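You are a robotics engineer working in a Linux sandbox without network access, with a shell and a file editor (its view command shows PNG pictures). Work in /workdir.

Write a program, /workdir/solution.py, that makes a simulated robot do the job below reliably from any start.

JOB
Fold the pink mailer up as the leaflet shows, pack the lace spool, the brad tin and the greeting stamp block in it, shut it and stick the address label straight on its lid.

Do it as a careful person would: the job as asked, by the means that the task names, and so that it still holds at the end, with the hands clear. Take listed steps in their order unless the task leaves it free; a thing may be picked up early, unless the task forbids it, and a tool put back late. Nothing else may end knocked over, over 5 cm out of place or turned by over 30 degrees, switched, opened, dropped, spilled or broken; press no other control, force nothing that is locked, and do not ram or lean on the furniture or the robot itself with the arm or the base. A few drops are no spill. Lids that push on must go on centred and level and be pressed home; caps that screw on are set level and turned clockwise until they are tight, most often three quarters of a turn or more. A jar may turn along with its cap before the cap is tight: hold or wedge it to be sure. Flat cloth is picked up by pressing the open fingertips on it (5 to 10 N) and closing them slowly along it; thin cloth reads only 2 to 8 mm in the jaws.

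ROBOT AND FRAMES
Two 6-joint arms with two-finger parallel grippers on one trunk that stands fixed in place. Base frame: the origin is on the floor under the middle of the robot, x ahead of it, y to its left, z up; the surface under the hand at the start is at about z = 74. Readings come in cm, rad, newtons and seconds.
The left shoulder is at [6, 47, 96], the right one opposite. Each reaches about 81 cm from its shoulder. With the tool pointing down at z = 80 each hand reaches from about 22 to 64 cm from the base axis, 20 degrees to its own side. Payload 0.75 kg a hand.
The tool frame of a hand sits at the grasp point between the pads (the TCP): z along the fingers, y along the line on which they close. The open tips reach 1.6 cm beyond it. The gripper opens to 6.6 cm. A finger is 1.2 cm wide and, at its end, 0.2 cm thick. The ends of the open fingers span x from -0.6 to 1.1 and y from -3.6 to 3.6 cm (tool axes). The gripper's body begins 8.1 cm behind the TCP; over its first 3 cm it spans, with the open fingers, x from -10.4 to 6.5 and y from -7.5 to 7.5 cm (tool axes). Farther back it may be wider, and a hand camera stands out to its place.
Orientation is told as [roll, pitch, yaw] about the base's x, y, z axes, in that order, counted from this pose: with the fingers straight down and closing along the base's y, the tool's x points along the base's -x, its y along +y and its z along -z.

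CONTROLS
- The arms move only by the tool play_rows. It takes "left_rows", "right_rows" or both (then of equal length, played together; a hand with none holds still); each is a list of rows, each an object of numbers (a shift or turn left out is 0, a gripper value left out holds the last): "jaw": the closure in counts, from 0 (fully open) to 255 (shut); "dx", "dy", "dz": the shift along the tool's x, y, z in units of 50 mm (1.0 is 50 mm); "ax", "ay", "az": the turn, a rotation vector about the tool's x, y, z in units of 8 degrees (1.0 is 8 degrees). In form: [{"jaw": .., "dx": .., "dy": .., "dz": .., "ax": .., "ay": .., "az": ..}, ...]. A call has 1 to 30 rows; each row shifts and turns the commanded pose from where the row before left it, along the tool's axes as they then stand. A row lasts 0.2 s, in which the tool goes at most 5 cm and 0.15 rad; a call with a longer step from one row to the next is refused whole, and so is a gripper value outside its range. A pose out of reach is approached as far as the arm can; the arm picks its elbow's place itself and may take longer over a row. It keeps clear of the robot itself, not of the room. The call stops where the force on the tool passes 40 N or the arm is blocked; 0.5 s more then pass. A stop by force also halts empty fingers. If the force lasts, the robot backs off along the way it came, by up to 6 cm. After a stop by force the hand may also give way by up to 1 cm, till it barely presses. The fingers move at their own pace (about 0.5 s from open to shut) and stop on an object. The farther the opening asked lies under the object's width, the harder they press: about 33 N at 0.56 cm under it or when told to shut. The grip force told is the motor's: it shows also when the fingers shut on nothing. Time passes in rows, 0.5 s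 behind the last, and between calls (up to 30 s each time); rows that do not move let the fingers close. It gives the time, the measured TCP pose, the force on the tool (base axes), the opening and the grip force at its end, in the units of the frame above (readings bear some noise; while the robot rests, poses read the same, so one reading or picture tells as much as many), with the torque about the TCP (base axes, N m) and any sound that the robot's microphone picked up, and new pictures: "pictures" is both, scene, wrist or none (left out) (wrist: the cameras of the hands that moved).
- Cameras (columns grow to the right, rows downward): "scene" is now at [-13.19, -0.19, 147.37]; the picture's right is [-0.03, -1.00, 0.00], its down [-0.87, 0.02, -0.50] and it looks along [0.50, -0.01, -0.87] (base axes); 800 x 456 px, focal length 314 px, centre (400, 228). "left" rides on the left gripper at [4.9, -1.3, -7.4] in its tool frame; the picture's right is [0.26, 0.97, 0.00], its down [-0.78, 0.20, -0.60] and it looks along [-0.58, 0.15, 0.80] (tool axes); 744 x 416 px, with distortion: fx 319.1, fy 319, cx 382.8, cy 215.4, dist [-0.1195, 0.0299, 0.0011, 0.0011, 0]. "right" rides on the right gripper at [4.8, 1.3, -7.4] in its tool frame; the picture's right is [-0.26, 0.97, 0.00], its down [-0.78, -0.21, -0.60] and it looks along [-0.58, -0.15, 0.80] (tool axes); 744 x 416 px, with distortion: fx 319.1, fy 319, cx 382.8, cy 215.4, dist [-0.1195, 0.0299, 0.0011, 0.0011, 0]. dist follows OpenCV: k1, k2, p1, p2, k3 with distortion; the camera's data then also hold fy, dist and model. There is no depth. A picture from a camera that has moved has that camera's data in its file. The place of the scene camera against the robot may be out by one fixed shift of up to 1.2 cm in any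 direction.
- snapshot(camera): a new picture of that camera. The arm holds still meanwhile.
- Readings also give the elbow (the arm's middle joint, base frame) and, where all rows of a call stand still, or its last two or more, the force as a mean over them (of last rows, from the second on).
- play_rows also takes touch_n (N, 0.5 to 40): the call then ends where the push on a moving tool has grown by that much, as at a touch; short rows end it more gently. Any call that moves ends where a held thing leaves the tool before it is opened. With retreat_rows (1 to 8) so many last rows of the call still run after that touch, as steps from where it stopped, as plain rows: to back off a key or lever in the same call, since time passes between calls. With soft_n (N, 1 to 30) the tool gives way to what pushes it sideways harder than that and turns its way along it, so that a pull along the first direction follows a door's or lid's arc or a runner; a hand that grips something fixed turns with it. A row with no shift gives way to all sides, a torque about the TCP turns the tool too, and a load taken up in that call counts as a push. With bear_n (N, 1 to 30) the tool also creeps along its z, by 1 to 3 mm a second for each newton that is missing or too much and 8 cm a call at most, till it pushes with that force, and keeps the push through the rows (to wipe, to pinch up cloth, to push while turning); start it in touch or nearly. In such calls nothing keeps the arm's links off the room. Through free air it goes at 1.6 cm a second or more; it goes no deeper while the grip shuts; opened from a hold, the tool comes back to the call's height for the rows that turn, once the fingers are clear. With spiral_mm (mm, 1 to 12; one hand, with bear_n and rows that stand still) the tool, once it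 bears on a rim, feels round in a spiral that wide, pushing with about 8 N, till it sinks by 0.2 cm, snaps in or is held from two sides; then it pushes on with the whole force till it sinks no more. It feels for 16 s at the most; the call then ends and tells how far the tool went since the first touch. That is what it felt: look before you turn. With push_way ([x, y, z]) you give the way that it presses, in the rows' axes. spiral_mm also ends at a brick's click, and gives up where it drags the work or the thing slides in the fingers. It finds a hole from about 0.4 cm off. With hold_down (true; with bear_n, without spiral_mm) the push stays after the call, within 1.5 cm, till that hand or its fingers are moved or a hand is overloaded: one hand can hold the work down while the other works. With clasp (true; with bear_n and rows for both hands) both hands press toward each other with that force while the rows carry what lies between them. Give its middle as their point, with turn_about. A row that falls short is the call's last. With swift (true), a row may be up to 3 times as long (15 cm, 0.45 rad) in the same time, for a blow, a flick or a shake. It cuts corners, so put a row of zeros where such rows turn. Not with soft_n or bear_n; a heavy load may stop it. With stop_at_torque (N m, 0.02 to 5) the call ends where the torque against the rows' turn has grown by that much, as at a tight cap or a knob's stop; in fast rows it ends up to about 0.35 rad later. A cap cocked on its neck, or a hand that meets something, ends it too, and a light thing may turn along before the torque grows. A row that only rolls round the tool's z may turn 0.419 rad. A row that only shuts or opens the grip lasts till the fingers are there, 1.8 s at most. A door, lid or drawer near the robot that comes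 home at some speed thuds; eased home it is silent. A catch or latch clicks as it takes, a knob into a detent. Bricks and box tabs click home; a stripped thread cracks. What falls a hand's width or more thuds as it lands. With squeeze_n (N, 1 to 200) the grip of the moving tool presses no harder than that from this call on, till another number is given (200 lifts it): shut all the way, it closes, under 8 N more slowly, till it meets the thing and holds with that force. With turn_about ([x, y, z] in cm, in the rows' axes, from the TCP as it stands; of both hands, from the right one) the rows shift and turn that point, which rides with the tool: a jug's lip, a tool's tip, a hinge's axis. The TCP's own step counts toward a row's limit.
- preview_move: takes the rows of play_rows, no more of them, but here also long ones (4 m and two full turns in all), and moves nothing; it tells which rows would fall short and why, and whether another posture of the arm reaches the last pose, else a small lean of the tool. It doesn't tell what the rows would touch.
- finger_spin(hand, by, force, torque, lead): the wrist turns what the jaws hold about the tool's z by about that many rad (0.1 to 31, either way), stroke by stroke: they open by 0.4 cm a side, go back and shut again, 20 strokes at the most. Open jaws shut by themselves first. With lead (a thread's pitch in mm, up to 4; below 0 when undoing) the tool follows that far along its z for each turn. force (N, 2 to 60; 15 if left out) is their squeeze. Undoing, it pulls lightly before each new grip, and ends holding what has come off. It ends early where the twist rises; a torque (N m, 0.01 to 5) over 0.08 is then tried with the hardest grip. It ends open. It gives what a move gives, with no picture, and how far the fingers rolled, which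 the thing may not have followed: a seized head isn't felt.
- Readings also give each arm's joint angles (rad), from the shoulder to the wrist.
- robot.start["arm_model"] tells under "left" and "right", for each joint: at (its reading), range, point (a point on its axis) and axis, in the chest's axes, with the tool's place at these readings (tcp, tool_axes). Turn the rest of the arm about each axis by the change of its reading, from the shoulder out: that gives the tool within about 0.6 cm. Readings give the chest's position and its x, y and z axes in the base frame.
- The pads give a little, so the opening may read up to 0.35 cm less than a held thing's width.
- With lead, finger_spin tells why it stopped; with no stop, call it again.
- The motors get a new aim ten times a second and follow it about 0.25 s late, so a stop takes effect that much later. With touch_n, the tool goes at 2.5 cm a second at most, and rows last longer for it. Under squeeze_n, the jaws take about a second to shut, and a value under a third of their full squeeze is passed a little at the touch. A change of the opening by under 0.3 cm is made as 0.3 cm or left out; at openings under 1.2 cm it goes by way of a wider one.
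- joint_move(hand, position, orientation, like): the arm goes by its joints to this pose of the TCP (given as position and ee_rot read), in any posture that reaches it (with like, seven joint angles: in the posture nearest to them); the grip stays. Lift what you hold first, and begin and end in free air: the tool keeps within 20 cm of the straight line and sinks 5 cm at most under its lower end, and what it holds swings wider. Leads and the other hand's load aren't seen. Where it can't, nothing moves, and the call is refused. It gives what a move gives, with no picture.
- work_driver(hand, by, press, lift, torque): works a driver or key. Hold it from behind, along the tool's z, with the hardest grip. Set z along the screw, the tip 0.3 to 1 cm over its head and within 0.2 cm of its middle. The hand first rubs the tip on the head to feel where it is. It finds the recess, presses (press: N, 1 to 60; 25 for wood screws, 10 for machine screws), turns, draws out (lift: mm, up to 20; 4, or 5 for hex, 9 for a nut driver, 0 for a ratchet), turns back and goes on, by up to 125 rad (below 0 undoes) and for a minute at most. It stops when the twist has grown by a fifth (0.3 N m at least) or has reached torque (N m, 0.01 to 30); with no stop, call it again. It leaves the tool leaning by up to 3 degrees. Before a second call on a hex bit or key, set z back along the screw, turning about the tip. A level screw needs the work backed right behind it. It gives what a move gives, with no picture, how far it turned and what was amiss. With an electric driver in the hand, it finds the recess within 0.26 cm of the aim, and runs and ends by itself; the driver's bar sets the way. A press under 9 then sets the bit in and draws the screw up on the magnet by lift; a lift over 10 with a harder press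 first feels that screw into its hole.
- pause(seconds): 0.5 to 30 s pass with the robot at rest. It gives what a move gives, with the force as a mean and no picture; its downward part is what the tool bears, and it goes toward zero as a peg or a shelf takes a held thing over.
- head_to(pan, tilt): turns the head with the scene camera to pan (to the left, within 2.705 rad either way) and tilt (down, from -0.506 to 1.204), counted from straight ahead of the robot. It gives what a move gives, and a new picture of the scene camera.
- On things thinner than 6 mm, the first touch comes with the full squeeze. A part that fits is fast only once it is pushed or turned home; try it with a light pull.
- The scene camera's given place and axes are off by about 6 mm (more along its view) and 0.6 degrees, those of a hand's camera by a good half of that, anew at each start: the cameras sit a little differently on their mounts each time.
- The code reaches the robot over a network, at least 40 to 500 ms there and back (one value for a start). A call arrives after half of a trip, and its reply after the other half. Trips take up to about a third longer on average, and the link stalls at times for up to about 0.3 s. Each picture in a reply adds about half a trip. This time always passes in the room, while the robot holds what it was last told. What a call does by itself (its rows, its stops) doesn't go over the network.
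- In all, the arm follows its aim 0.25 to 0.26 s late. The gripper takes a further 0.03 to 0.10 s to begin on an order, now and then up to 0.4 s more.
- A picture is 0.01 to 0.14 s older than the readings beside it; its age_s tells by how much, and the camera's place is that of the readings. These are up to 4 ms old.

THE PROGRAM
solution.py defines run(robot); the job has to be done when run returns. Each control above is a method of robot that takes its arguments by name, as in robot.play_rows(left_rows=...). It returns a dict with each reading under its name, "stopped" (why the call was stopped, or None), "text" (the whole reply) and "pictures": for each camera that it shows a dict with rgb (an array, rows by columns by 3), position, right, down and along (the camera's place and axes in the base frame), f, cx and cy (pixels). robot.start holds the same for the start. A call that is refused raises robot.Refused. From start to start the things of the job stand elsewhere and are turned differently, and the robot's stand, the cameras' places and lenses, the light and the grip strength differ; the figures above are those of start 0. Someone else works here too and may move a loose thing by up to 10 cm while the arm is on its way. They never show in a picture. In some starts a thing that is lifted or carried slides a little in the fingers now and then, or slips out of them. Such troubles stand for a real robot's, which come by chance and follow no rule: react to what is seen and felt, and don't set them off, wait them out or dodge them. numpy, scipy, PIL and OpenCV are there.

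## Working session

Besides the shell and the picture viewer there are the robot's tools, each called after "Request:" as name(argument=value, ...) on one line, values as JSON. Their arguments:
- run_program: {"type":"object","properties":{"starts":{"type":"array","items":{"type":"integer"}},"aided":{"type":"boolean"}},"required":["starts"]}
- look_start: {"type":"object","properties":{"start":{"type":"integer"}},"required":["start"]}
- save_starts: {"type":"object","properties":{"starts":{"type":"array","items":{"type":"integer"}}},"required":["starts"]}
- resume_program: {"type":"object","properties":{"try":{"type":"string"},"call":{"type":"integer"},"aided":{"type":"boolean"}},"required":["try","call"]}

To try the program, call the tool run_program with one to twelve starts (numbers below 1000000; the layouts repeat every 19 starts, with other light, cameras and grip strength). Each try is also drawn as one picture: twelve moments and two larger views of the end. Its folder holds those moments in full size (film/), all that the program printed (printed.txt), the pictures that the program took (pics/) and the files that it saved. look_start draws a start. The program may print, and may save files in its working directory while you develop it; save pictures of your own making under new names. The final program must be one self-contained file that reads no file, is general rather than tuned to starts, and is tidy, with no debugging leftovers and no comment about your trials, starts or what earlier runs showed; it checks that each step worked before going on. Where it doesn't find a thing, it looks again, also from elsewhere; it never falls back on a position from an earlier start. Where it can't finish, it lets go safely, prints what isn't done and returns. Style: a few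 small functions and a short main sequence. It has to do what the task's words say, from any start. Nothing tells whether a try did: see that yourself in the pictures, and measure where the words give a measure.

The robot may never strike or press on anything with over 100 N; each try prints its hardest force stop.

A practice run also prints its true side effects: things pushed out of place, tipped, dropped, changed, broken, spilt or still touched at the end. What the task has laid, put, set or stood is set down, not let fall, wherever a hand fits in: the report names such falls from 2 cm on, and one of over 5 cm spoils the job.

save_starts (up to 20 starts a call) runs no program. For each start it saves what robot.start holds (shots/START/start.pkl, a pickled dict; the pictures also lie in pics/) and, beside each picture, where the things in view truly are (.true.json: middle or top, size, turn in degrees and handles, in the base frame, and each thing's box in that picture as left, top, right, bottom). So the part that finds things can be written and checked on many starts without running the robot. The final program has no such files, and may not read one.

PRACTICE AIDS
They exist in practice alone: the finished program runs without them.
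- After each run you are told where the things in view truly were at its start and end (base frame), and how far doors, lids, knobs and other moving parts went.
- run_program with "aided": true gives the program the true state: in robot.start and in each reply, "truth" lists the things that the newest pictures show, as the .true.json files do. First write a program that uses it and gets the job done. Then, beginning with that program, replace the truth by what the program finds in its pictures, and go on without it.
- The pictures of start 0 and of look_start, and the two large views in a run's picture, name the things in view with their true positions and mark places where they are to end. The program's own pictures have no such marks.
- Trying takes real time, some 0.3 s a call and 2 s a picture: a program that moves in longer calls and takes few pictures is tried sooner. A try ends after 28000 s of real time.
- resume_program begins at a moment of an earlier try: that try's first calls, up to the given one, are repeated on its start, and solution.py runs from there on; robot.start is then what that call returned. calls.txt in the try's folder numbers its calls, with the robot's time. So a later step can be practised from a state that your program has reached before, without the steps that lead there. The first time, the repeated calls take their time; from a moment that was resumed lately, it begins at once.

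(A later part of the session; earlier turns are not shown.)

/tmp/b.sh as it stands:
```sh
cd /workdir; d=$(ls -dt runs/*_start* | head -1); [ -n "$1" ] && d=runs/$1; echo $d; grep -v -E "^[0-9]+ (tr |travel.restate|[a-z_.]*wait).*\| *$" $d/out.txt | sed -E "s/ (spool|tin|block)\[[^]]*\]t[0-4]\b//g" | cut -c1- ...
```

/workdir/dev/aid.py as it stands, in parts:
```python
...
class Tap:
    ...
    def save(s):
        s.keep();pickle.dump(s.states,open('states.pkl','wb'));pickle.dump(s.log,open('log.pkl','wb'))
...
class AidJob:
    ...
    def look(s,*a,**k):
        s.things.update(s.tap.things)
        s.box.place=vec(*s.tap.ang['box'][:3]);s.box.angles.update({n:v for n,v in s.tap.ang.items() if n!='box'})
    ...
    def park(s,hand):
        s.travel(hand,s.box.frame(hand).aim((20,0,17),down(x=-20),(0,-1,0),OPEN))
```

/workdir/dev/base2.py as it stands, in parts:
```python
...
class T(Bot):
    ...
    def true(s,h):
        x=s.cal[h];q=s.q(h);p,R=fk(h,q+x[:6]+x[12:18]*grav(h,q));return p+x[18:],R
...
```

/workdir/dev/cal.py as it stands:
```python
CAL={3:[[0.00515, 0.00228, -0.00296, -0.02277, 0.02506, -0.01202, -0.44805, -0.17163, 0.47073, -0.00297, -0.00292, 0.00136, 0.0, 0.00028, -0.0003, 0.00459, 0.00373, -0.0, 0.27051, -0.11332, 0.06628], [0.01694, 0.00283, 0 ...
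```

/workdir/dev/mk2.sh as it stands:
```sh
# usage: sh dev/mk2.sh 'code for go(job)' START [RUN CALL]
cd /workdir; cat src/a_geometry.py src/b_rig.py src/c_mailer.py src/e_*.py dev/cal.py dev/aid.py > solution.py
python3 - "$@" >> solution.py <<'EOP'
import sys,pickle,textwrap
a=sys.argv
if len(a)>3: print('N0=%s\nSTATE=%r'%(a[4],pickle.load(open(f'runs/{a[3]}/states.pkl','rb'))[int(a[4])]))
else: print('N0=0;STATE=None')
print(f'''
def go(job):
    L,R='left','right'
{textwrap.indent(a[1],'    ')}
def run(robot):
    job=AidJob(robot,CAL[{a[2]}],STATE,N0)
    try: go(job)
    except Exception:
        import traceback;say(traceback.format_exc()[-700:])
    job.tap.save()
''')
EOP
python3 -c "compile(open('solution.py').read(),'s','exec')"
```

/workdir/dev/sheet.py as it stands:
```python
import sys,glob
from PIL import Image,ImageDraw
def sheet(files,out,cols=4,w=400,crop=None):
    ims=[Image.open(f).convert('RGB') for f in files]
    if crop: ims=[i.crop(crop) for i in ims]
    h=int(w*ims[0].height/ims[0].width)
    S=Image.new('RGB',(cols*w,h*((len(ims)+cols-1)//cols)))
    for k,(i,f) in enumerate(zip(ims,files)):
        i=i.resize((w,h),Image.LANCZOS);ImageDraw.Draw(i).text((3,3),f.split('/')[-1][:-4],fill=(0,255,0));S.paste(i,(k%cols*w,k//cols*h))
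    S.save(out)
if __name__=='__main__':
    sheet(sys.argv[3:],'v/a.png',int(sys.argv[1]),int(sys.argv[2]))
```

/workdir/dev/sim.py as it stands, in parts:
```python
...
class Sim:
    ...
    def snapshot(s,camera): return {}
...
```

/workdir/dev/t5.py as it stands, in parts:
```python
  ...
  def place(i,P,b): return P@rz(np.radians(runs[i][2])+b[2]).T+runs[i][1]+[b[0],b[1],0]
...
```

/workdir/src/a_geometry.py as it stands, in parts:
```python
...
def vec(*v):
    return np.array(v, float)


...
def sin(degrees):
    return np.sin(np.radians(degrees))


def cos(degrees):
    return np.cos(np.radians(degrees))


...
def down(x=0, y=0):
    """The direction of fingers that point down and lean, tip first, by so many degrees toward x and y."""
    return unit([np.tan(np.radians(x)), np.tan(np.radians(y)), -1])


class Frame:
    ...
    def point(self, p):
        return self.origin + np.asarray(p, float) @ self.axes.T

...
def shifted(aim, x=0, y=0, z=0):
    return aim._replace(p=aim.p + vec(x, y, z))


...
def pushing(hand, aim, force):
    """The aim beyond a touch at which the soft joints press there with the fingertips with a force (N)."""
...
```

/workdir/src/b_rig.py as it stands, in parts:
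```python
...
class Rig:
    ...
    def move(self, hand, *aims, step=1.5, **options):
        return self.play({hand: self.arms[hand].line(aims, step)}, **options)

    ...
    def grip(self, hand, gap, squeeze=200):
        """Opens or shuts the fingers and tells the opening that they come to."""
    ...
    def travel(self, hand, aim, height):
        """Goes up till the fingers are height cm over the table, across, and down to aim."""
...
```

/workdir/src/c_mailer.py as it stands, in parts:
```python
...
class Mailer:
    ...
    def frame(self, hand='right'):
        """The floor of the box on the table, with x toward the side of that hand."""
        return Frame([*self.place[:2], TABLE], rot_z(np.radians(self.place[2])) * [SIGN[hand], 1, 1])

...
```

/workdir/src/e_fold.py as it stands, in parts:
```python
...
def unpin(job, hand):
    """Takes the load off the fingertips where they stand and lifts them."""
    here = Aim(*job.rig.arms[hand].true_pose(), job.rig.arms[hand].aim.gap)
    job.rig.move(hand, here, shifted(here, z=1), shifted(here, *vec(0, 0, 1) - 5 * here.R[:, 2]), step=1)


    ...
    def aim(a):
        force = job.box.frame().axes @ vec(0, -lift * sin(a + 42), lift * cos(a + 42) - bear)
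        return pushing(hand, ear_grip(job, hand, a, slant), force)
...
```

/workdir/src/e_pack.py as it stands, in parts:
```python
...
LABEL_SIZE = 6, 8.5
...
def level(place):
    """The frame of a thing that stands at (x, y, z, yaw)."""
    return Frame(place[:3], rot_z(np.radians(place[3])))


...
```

View /workdir/v/a.png

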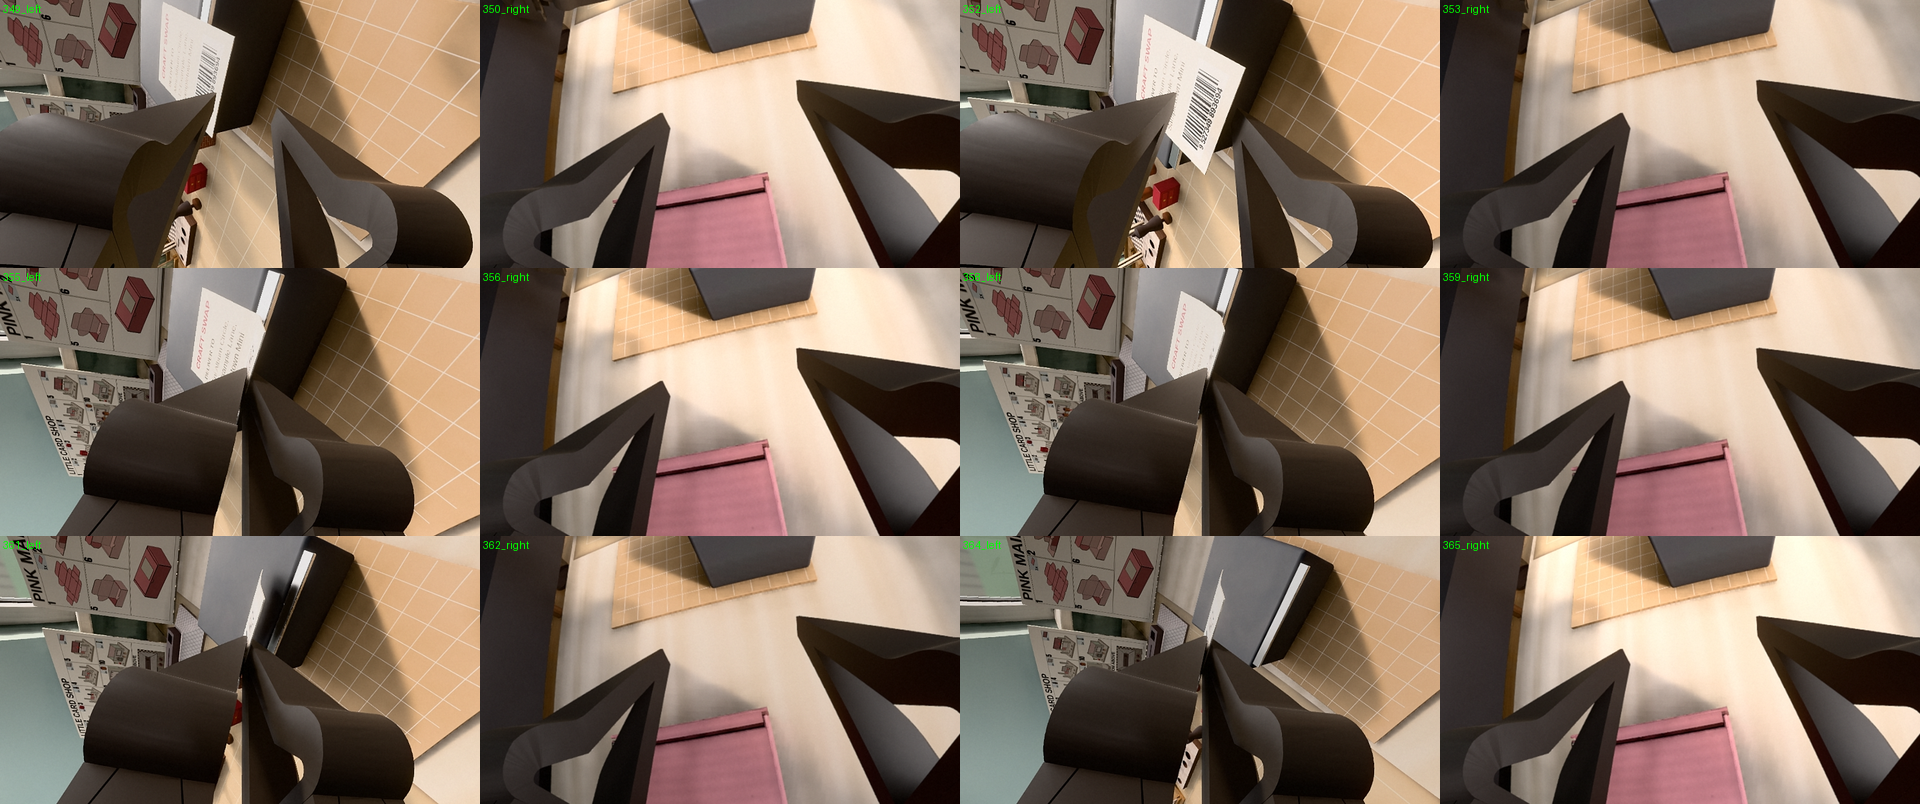

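```bash
cd /workdir; cat > src/e_tag.py <<'EOF'


# ---------------------------------------------------------------- the label

BITE, PITCH, LID_TOP = 1.3, 40, 6.45


def label_grip(frame, camera, gap=0, y=0, z=0, pitch=PITCH):
    """The aim for fingers that hold the near end of a label by its faces."""
    return frame.aim((0, y + BITE - LABEL_SIZE[1] / 2, z), (0, cos(pitch), -sin(pitch)), (camera, 0, 0), gap)


def label_place(box):
    """Where the leaflet shows the label on the lid."""
    return level((*box.frame().point((2, 0, LID_TOP)), box.place[2]))


def lay_label(job, hand, camera):
    """Sets the far end of the label on the lid and lowers the rest."""
    lid, free = label_place(job.box), LABEL_SIZE[1] - BITE

    def at(angle, radius=free, z=0.):
        return label_grip(lid, camera, 0, free - radius * cos(angle), radius * sin(angle) + z)
    job.travel(hand, at(44, z=2))
    job.rig.move(hand, at(44), step=.5)
    job.shot()
    job.rig.move(hand, *(at(angle, np.interp(angle, (8, 44), (free - .3, free))) for angle in range(40, 7, -4)), step=.5)


def press_label(job, hand, spots, force=8):
    lid = label_place(job.box)
    for spot in spots:
        touch = lid.aim((*spot, 0), down(x=-25, y=-10), (1, 0, 0), 0)
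        job.rig.move(hand, shifted(touch, z=1.3), touch, pushing(hand, touch, vec(0, 0, -force)), step=.6)
EOF
cat > /tmp/x.txt <<'EOF'
job.height=15
job.look()
def shot(): job.tap.snapshot(camera='left');job.tap.snapshot(camera='right')
job.shot=shot
job.park(R)
lid=label_place(job.box)
job.travel(R,lid.aim((9,3,5),down(x=-25,y=-10),(1,0,0),0))
lay_label(job,L,1)
shot()
press_label(job,R,[(0,2.8)])
shot()
job.rig.grip(L,1)
shot()
a=job.rig.arms[L].aim
job.rig.move(L,shifted(a,x=-3,z=.5),step=.5)
shot()
job.rig.move(L,shifted(a,x=-3,z=6),step=1)
unpin(job,R)
shot()
EOF
sh dev/mk2.sh "$(cat /tmp/x.txt)" 0 071_start0 298
```

```text
(no output)
```

Request:
resume_program(try="071_start0", call=298, aided=true)

```text
start 0: the program ran to its end; ended at 874 s after 22 calls; force stops 0; side effects: none; picture: runs/072_start0/film.png
truly, at the start (base frame, cm): pink mailer middle [31.5, -7.0, 74.1], turned -54.0 degrees; lace spool middle [28.0, 34.5, 75.3], turned 88.0 degrees; pink mailer inside top [31.9, -6.8, 74.3], turned -54.0 degrees; brad tin middle [27.6, 25.1, 75.3], turned -92.0 degrees; greeting stamp block middle [32.8, 29.6, 75.3], turned -92.0 degrees; address label middle [39.6, 29.4, 82.0], turned -92.0 degrees; pink mailer back wall middle [38.6, -1.8, 74.1], turned to -0.0 degrees (shut 90.0, open 0.0); pink mailer left back ear middle [31.7, 7.4, 74.1], turned to 0.0 degrees (shut 90.0, open 0.0); pink mailer lid middle [45.6, 3.3, 74.1], turned to -0.0 degrees (shut 90.0, open 0.0); pink mailer left outer wall middle [24.1, 3.0, 74.1], turned to -0.0 degrees (shut 90.0, open 0.0); pink mailer right back ear middle [45.3, -11.1, 74.1], turned to 0.0 degrees (shut 90.0, open 0.0); pink mailer front wall middle [24.5, -12.2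, 74.1], turned to 0.0 degrees (shut 90.0, open 0.0); pink mailer left lid wing middle [39.4, 11.8, 74.1], turned to 0.0 degrees (shut 90.0, open 0.0); pink mailer right outer wall middle [39.0, -17.1, 74.1], turned to -0.0 degrees (shut 90.0, open 0.0); pink mailer left wall top middle [22.1, 5.8, 74.1], turned to 0.0 degrees (shut 90.0, open 0.0); pink mailer right lid wing middle [51.9, -5.1, 74.1], turned to 0.0 degrees (shut 90.0, open 0.0)
truly, at the end (base frame, cm): pink mailer middle [36.3, -0.5, 74.1], turned -89.0 degrees; address label middle [36.4, -2.5, 80.5], turned -88.0 degrees; pink mailer right wall top middle [36.4, -9.5, 80.5], turned to 80.7 degrees (shut 90.0, open 0.0); pink mailer lid middle [36.3, -0.5, 80.2], turned to 91.5 degrees (shut 90.0, open 0.0); pink mailer right lid wing middle [36.5, -8.2, 77.9], turned to 102.9 degrees (shut 90.0, open 0.0); pink mailer back wall middle [41.8, -0.4, 77.3], turned to 90.9 degrees (shut 90.0, open 0.0); pink mailer right inner wall middle [36.4, -9.2, 77.5], turned to 98.5 degrees (shut 90.0, open 0.0); pink mailer front wall middle [30.6, -0.6, 77.3], turned to 89.3 degrees (shut 90.0, open 0.0); pink mailer tuck flap middle [30.9, -0.6, 77.2], turned to 88.1 degrees (shut 90.0, open 0.0); pink mailer right outer wall middle [36.4, -9.9, 77.3], turned to 89.6 degrees (shut 90.0, open 0.0); pink mailer right front ear middle [33.3, -9.6, 77.2], turned to 89.5 degrees (shut 90.0, open 0.0); pink mailer left wall top middle [36.1, 8.5, 80.4], turned to 91.8 degrees (shut 90.0, open 0.0); pink mailer left inner wall middle [36.1, 8.1, 77.3], turned to 87.5 degrees (shut 90.0, open 0.0); pink mailer left outer wall middle [36.1, 8.8, 77.3], turned to 89.6 degrees (shut 90.0, open 0.0); label feeder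 middle [43.8, 29.2, 78.2], turned -92.0 degrees; brown project board middle [37.6, 29.5, 74.2], turned -92.0 degrees
truly, parts that move: pink mailer back wall turns from 90 (shut) to 0 (open) degrees: -0 at the start, -0 to 91.2 on the way, 90.9 at the end; pink mailer left back ear turns from 90 (shut) to 0 (open) degrees: 0 at the start, 0 to 0 on the way, 0 at the end; pink mailer lid turns from 90 (shut) to 0 (open) degrees: -0 at the start, -0 to 91.5 on the way, 91.5 at the end; pink mailer left outer wall turns from 90 (shut) to 0 (open) degrees: -0 at the start, -0 to 89.6 on the way, 89.6 at the end; pink mailer right back ear turns from 90 (shut) to 0 (open) degrees: 0 at the start, 0 to 0 on the way, 0 at the end; pink mailer front wall turns from 90 (shut) to 0 (open) degrees: 0 at the start, 0 to 89.3 on the way, 89.3 at the end; pink mailer left lid wing turns from 90 (shut) to 0 (open) degrees: 0 at the start, 0 to 102.9 on the way, 102.9 at the end; pink mailer right outer wall turns from 90 (shut) to 0 (open) degrees: -0 at the start, -0 to 89.6 on the way, 89.6 at the end
```

```bash
cd /workdir; sh /tmp/b.sh; d=$(ls -dt runs/*_start* | head -1); python3 dev/sheet.py 4 480 $(ls $d/pics/*{left,right}.png | sort)
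```

```text
runs/072_start0
299 tr r [20.2 0 17.1] e[0.2 0 0.1] F[-2 5 0] w6.6 | bw=91 lbe=90 l=91 low=90 rbe=90 fw=89 llw=103 row=90 lwt=92 rlw=103 liw=88 tf=88 rwt=81 riw=98 lfe=90 rfe=90 box[36.3 -0.6 -89 0] label[37.9 29.4 9
301 tr l [-2.1 -1.3 13.5] e[-0.1 -0.3 0.1] F[-1 0 2] w0.0 |  label[37.1 -2.6 85.6 -88]t45 
302 go.lay_label l [-2.1 -1.1 11.5] e[-0.1 -0.2 0.1] F[-1 -1 1] w0.0 |  label[37.3 -2.7 83.6 -88]t45 
305 go.lay_label l [-2 -2.5 7.4] e[0 0.1 0] F[-1 0 2] w0.0 |  label[36.7 -2.6 81.5 -88]t0 
308 go.press_label r [1.8 2.9 6.9] e[-0.7 0.4 1.6] F[3 -2 17] w0.0 |  label[36.7 -2.5 81.3 -88]t2 
311 go.grip l [-1.9 -2.4 7.2] e[0.1 0.1 -0.2] F[3 0 1] w1.0 |  label[36.6 -2.5 81.1 -88]t2 
314 _run_code.go l [-1.8 -5.4 8] e[0.1 0.1 0.1] F[-6 1 -4] w1.0 |  label[36.4 -2.5 80.5 -88]t2 
317 _run_code.go l [-2.1 -5.5 13.6] e[-0.1 0.1 0.2] F[-1 0 -4] w1.0 |  
318 go.unpin r [3.9 3.6 12.2] e[0 0 -0.1] F[-5 5 -1] w0.0 |  
```

View /workdir/v/a.png

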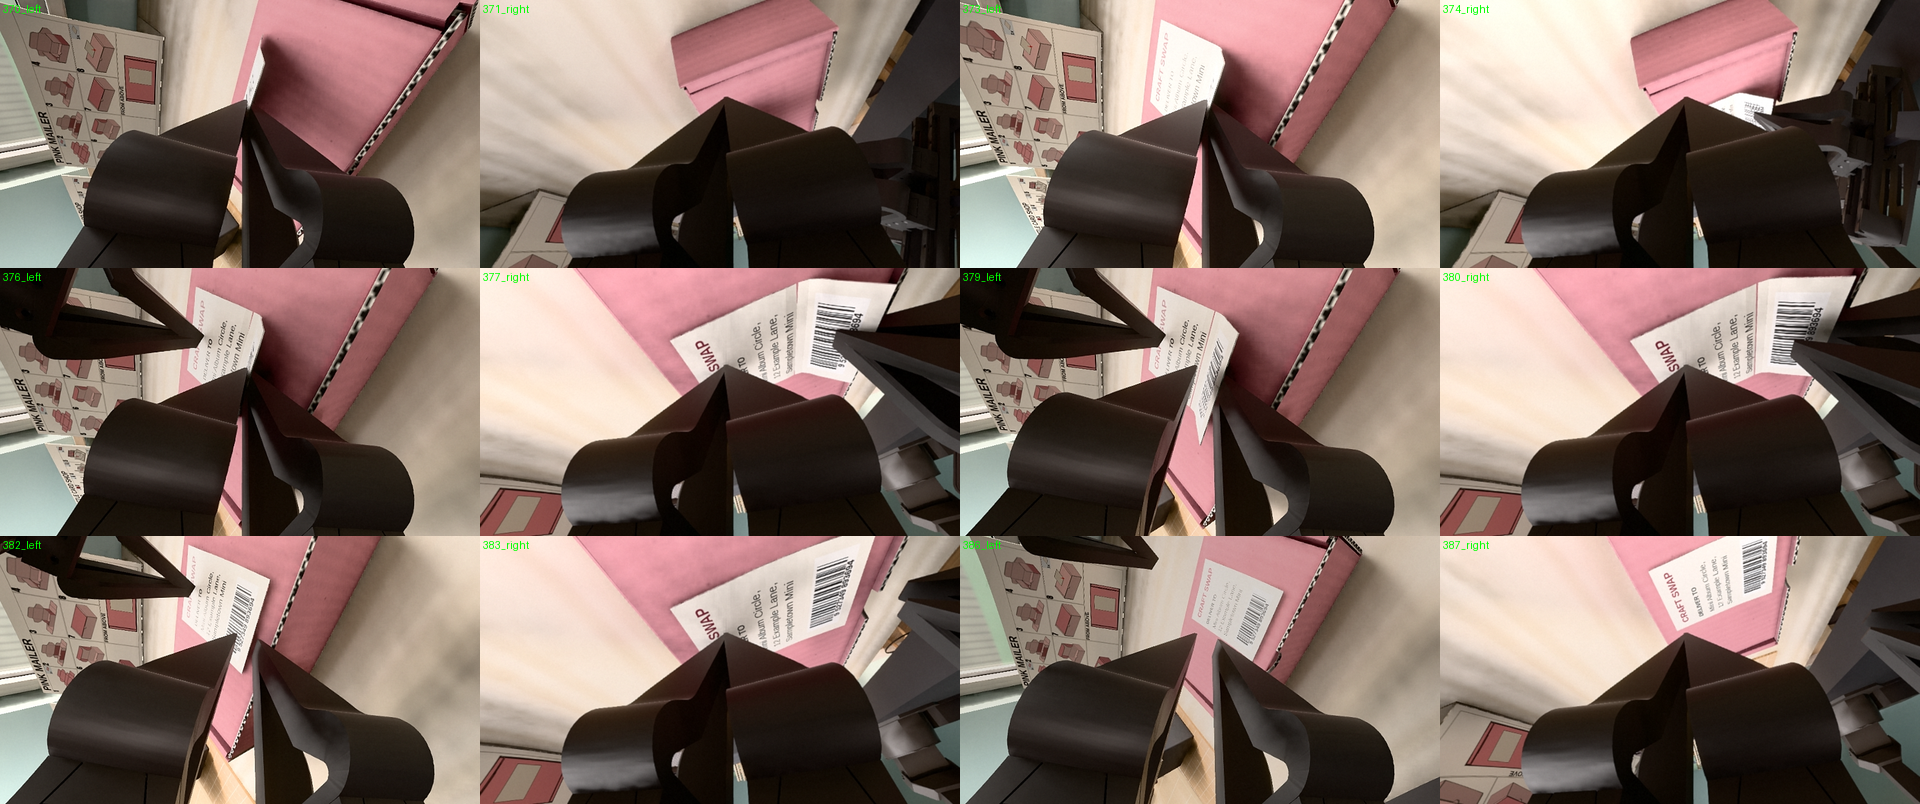

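```bash
cd /workdir
python3 - <<'EOF'
from PIL import Image,ImageDraw
import json
S=Image.new('RGB',(5*380,4*230))
for k in range(19):
    i=Image.open(f'shots/{k}/pics/000_scene.png').crop((230,90,610,320));ImageDraw.Draw(i).text((3,3),str(k),fill=(0,255,0));S.paste(i,(k%5*380,k//5*230))
    d=json.load(open(f'shots/{k}/pics/000_scene.true.json'))['things']
    print(k,[(t['centre'],t['yaw']) for t in d if t['name'] in('pink mailer','address label')])
S.save('v/a.png')
EOF
```

```text
0 [([31.5, -7.0, 74.1], -54.0), ([39.6, 29.4, 82.0], -92.0)]
1 [([33.2, -6.1, 74.1], -127.0), ([41.7, 28.2, 82.0], -94.0)]
2 [([28.0, -4.6, 74.1], -65.0), ([46.7, 27.2, 82.0], -98.0)]
3 [([31.2, -2.5, 74.1], -92.0), ([41.0, 34.8, 82.0], -87.0)]
4 [([31.7, -9.6, 74.1], -78.0), ([35.6, 25.6, 82.0], -88.0)]
5 [([28.7, -3.7, 74.1], -118.0), ([42.7, 27.6, 82.0], -100.0)]
6 [([27.6, -1.4, 74.1], -75.0), ([37.6, 29.8, 82.0], -95.0)]
7 [([27.9, -1.7, 74.1], -64.0), ([40.7, 33.0, 82.0], -97.0)]
8 [([26.3, -1.1, 74.1], -110.0), ([42.0, 33.5, 82.0], -96.0)]
9 [([30.3, -11.5, 74.1], -107.0), ([49.6, 25.8, 82.0], -90.0)]
10 [([29.2, 0.9, 74.1], -130.0), ([46.5, 29.9, 82.0], -93.0)]
11 [([29.9, -6.8, 74.1], -101.0), ([50.9, 30.4, 82.0], -93.0)]
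12 [([25.0, -5.9, 74.1], -91.0), ([47.0, 28.3, 82.0], -97.0)]
13 [([22.6, 3.3, 74.1], -79.0), ([48.9, 29.4, 82.0], -89.0)]
14 [([30.9, -3.5, 74.1], -83.0), ([44.4, 29.2, 82.0], -92.0)]
15 [([31.2, -8.0, 74.1], -115.0), ([44.5, 28.7, 82.0], -101.0)]
16 [([30.7, -4.6, 74.1], -79.0), ([45.7, 30.4, 82.0], -88.0)]
17 [([32.9, -7.7, 74.1], -63.0), ([40.6, 29.8, 82.0], -96.0)]
18 [([26.2, -3.9, 74.1], -86.0), ([38.8, 29.8, 82.0], 84.0)]
```

View /workdir/v/a.png

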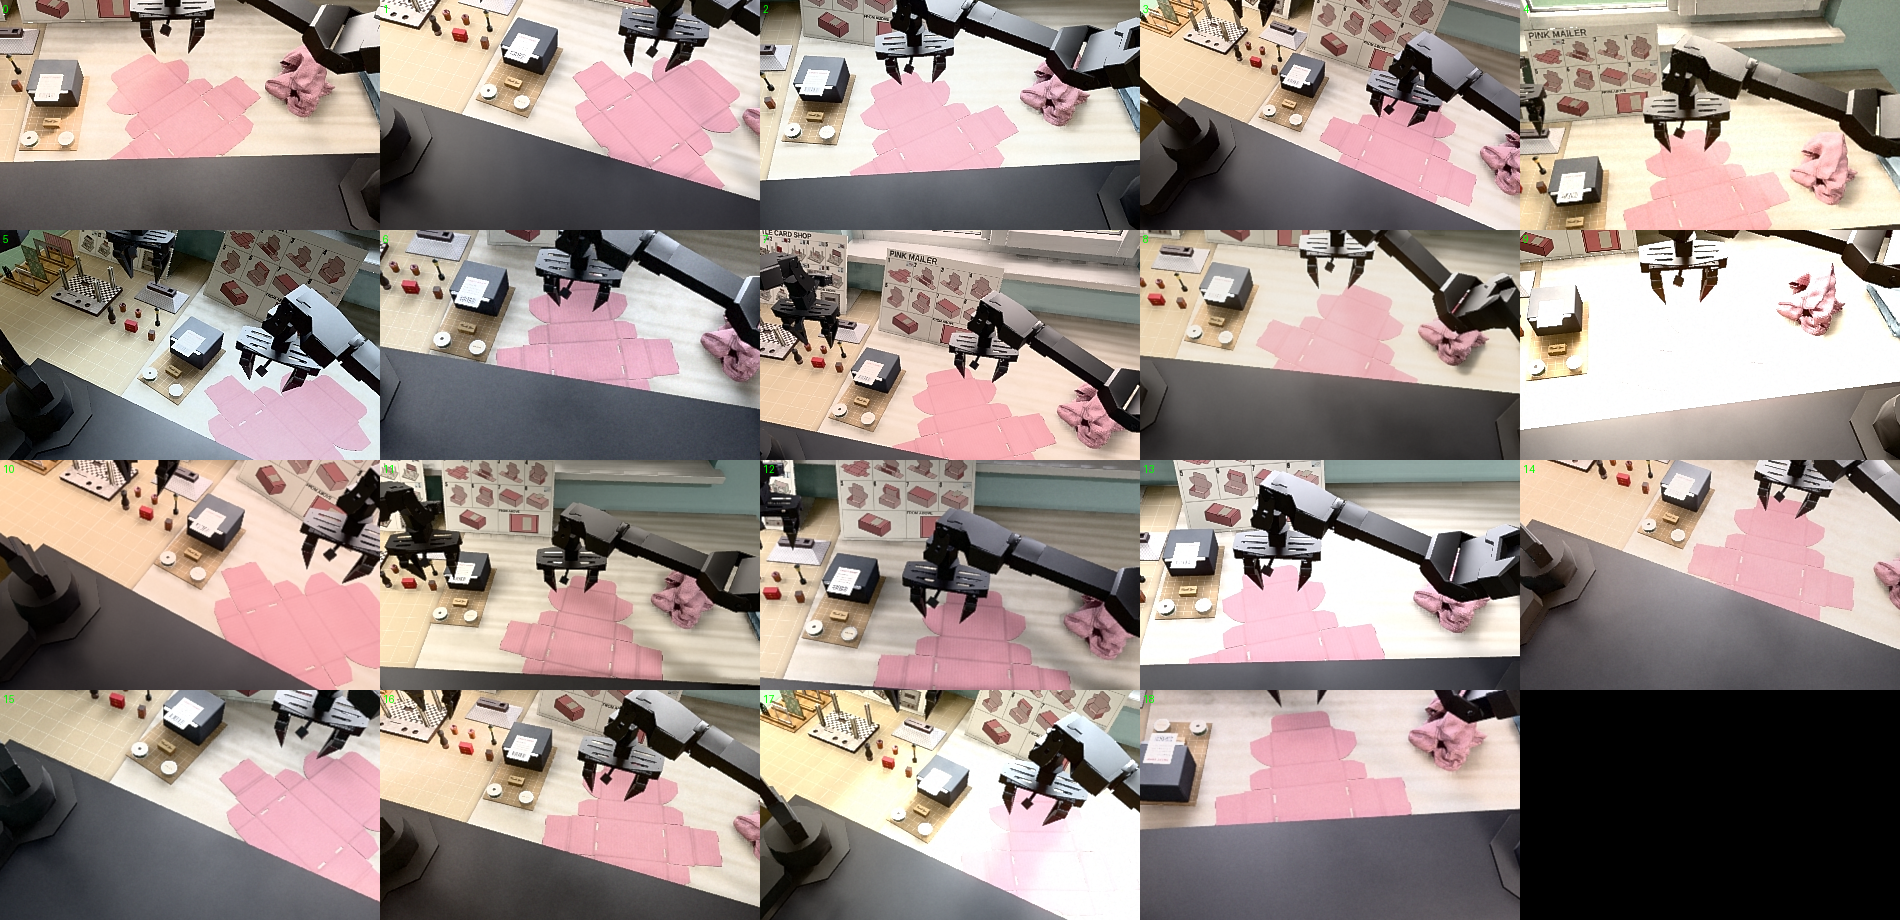

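```bash
cd /workdir; python3 dev/sheet.py 5 380 $(for k in $(seq 0 18); do echo shots/$k/pics/000_right.png; done); python3 - <<'EOF'
import pickle
for k in range(19):
    s=pickle.load(open(f'/workdir/shots/{k}/start.pkl','rb'))
    print(k,s['left_position'],s['right_position'],s.get('head pan, tilt'),s['pictures']['scene']['f'],s['pictures']['right']['f'],s['pictures']['scene']['rgb'].shape,s['pictures']['right']['rgb'].shape)
print(s.keys(),s['pictures']['scene'].keys(),s['pictures']['right'].keys())
EOF
```

```text
0 [33.37, 33.57, 108.3] [35.14, -2.17, 99.9] [-0.026, 1.052] 313.5 319.1 (456, 800, 3) (416, 744, 3)
1 [31.52, 33.87, 105.45] [35.01, -3.24, 95.36] [0.302, 1.079] 336.6 319.1 (456, 800, 3) (416, 744, 3)
2 [36.4, 39.83, 101.08] [35.16, -1.05, 95.32] [-0.056, 1.011] 321.1 319.1 (456, 800, 3) (416, 744, 3)
3 [35.65, 43.38, 104.1] [28.65, 1.93, 95.34] [0.468, 1.019] 276.6 319.1 (456, 800, 3) (416, 744, 3)
4 [38.17, 31.28, 100.63] [28.52, -3.97, 103.93] [-0.084, 0.817] 309.2 319.1 (456, 800, 3) (416, 744, 3)
5 [38.84, 38.58, 104.07] [28.6, 3.28, 97.3] [0.482, 0.911] 315.6 319.1 (456, 800, 3) (416, 744, 3)
6 [36.95, 41.04, 102.17] [28.59, 3.05, 95.3] [0.169, 1.086] 328.5 319.1 (456, 800, 3) (416, 744, 3)
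7 [33.84, 41.1, 99.74] [35.19, 0.45, 95.29] [0.222, 0.862] 289.4 319.1 (456, 800, 3) (416, 744, 3)
8 [32.74, 46.92, 106.44] [35.14, 2.17, 95.4] [0.108, 1.094] 293.5 319.1 (456, 800, 3) (416, 744, 3)
9 [44.31, 38.2, 106.53] [34.58, -6.75, 98.91] [-0.14, 0.997] 339.3 319.1 (456, 800, 3) (416, 744, 3)
10 [28.49, 35.91, 104.52] [35.16, -0.18, 95.31] [0.548, 1.002] 336.9 319.1 (456, 800, 3) (416, 744, 3)
11 [34.66, 28.66, 98.7] [35.01, -3.15, 95.44] [0.061, 0.874] 292.4 319.1 (456, 800, 3) (416, 744, 3)
12 [40.85, 38.15, 99.65] [28.74, 1.83, 95.31] [0.087, 0.883] 344.4 319.1 (456, 800, 3) (416, 744, 3)
13 [30.47, 33.69, 103.16] [28.46, 4.33, 95.42] [-0.017, 0.946] 341.5 319.1 (456, 800, 3) (416, 744, 3)
14 [35.76, 34.81, 101.06] [35.19, -0.15, 95.24] [0.379, 1.14] 299.9 319.1 (456, 800, 3) (416, 744, 3)
15 [40.35, 35.04, 103.35] [35.25, -0.24, 95.29] [0.459, 1.105] 352.4 319.1 (456, 800, 3) (416, 744, 3)
16 [35.65, 45.5, 99.1] [28.63, 3.02, 95.35] [0.318, 1.038] 317.1 319.1 (456, 800, 3) (416, 744, 3)
17 [35.77, 32.92, 107.37] [28.74, 2.28, 97.99] [0.473, 0.972] 306.7 319.1 (456, 800, 3) (416, 744, 3)
18 [34.89, 29.98, 107.83] [35.25, -0.79, 98.79] [-0.054, 1.124] 351.0 319.1 (456, 800, 3) (416, 744, 3)
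dict_keys(['stopped', 'text', 'time', 'left_position', 'left_ee_rot', 'left_ft_force', 'left_moment', 'left_gripper_width', 'left_finger_force', 'left_joint angles', 'left_elbow', 'right_position', 'right_ee_rot', 'right_ft_force', 'right_moment', 'right_gripper_width', 'right_finger_force', 'right_joint angles', 'right_elbow', 'chest position', 'chest axes', 'head pan, tilt', 'pictures', 'arm_model']) dict_keys(['position', 'right', 'down', 'along', 'f', 'cx', 'cy', 'age_s', 'rgb']) dict_keys(['position', 'right', 'down', 'along', 'f', 'cx', 'cy', 'fy', 'dist', 'model', 'age_s', 'rgb'])
```

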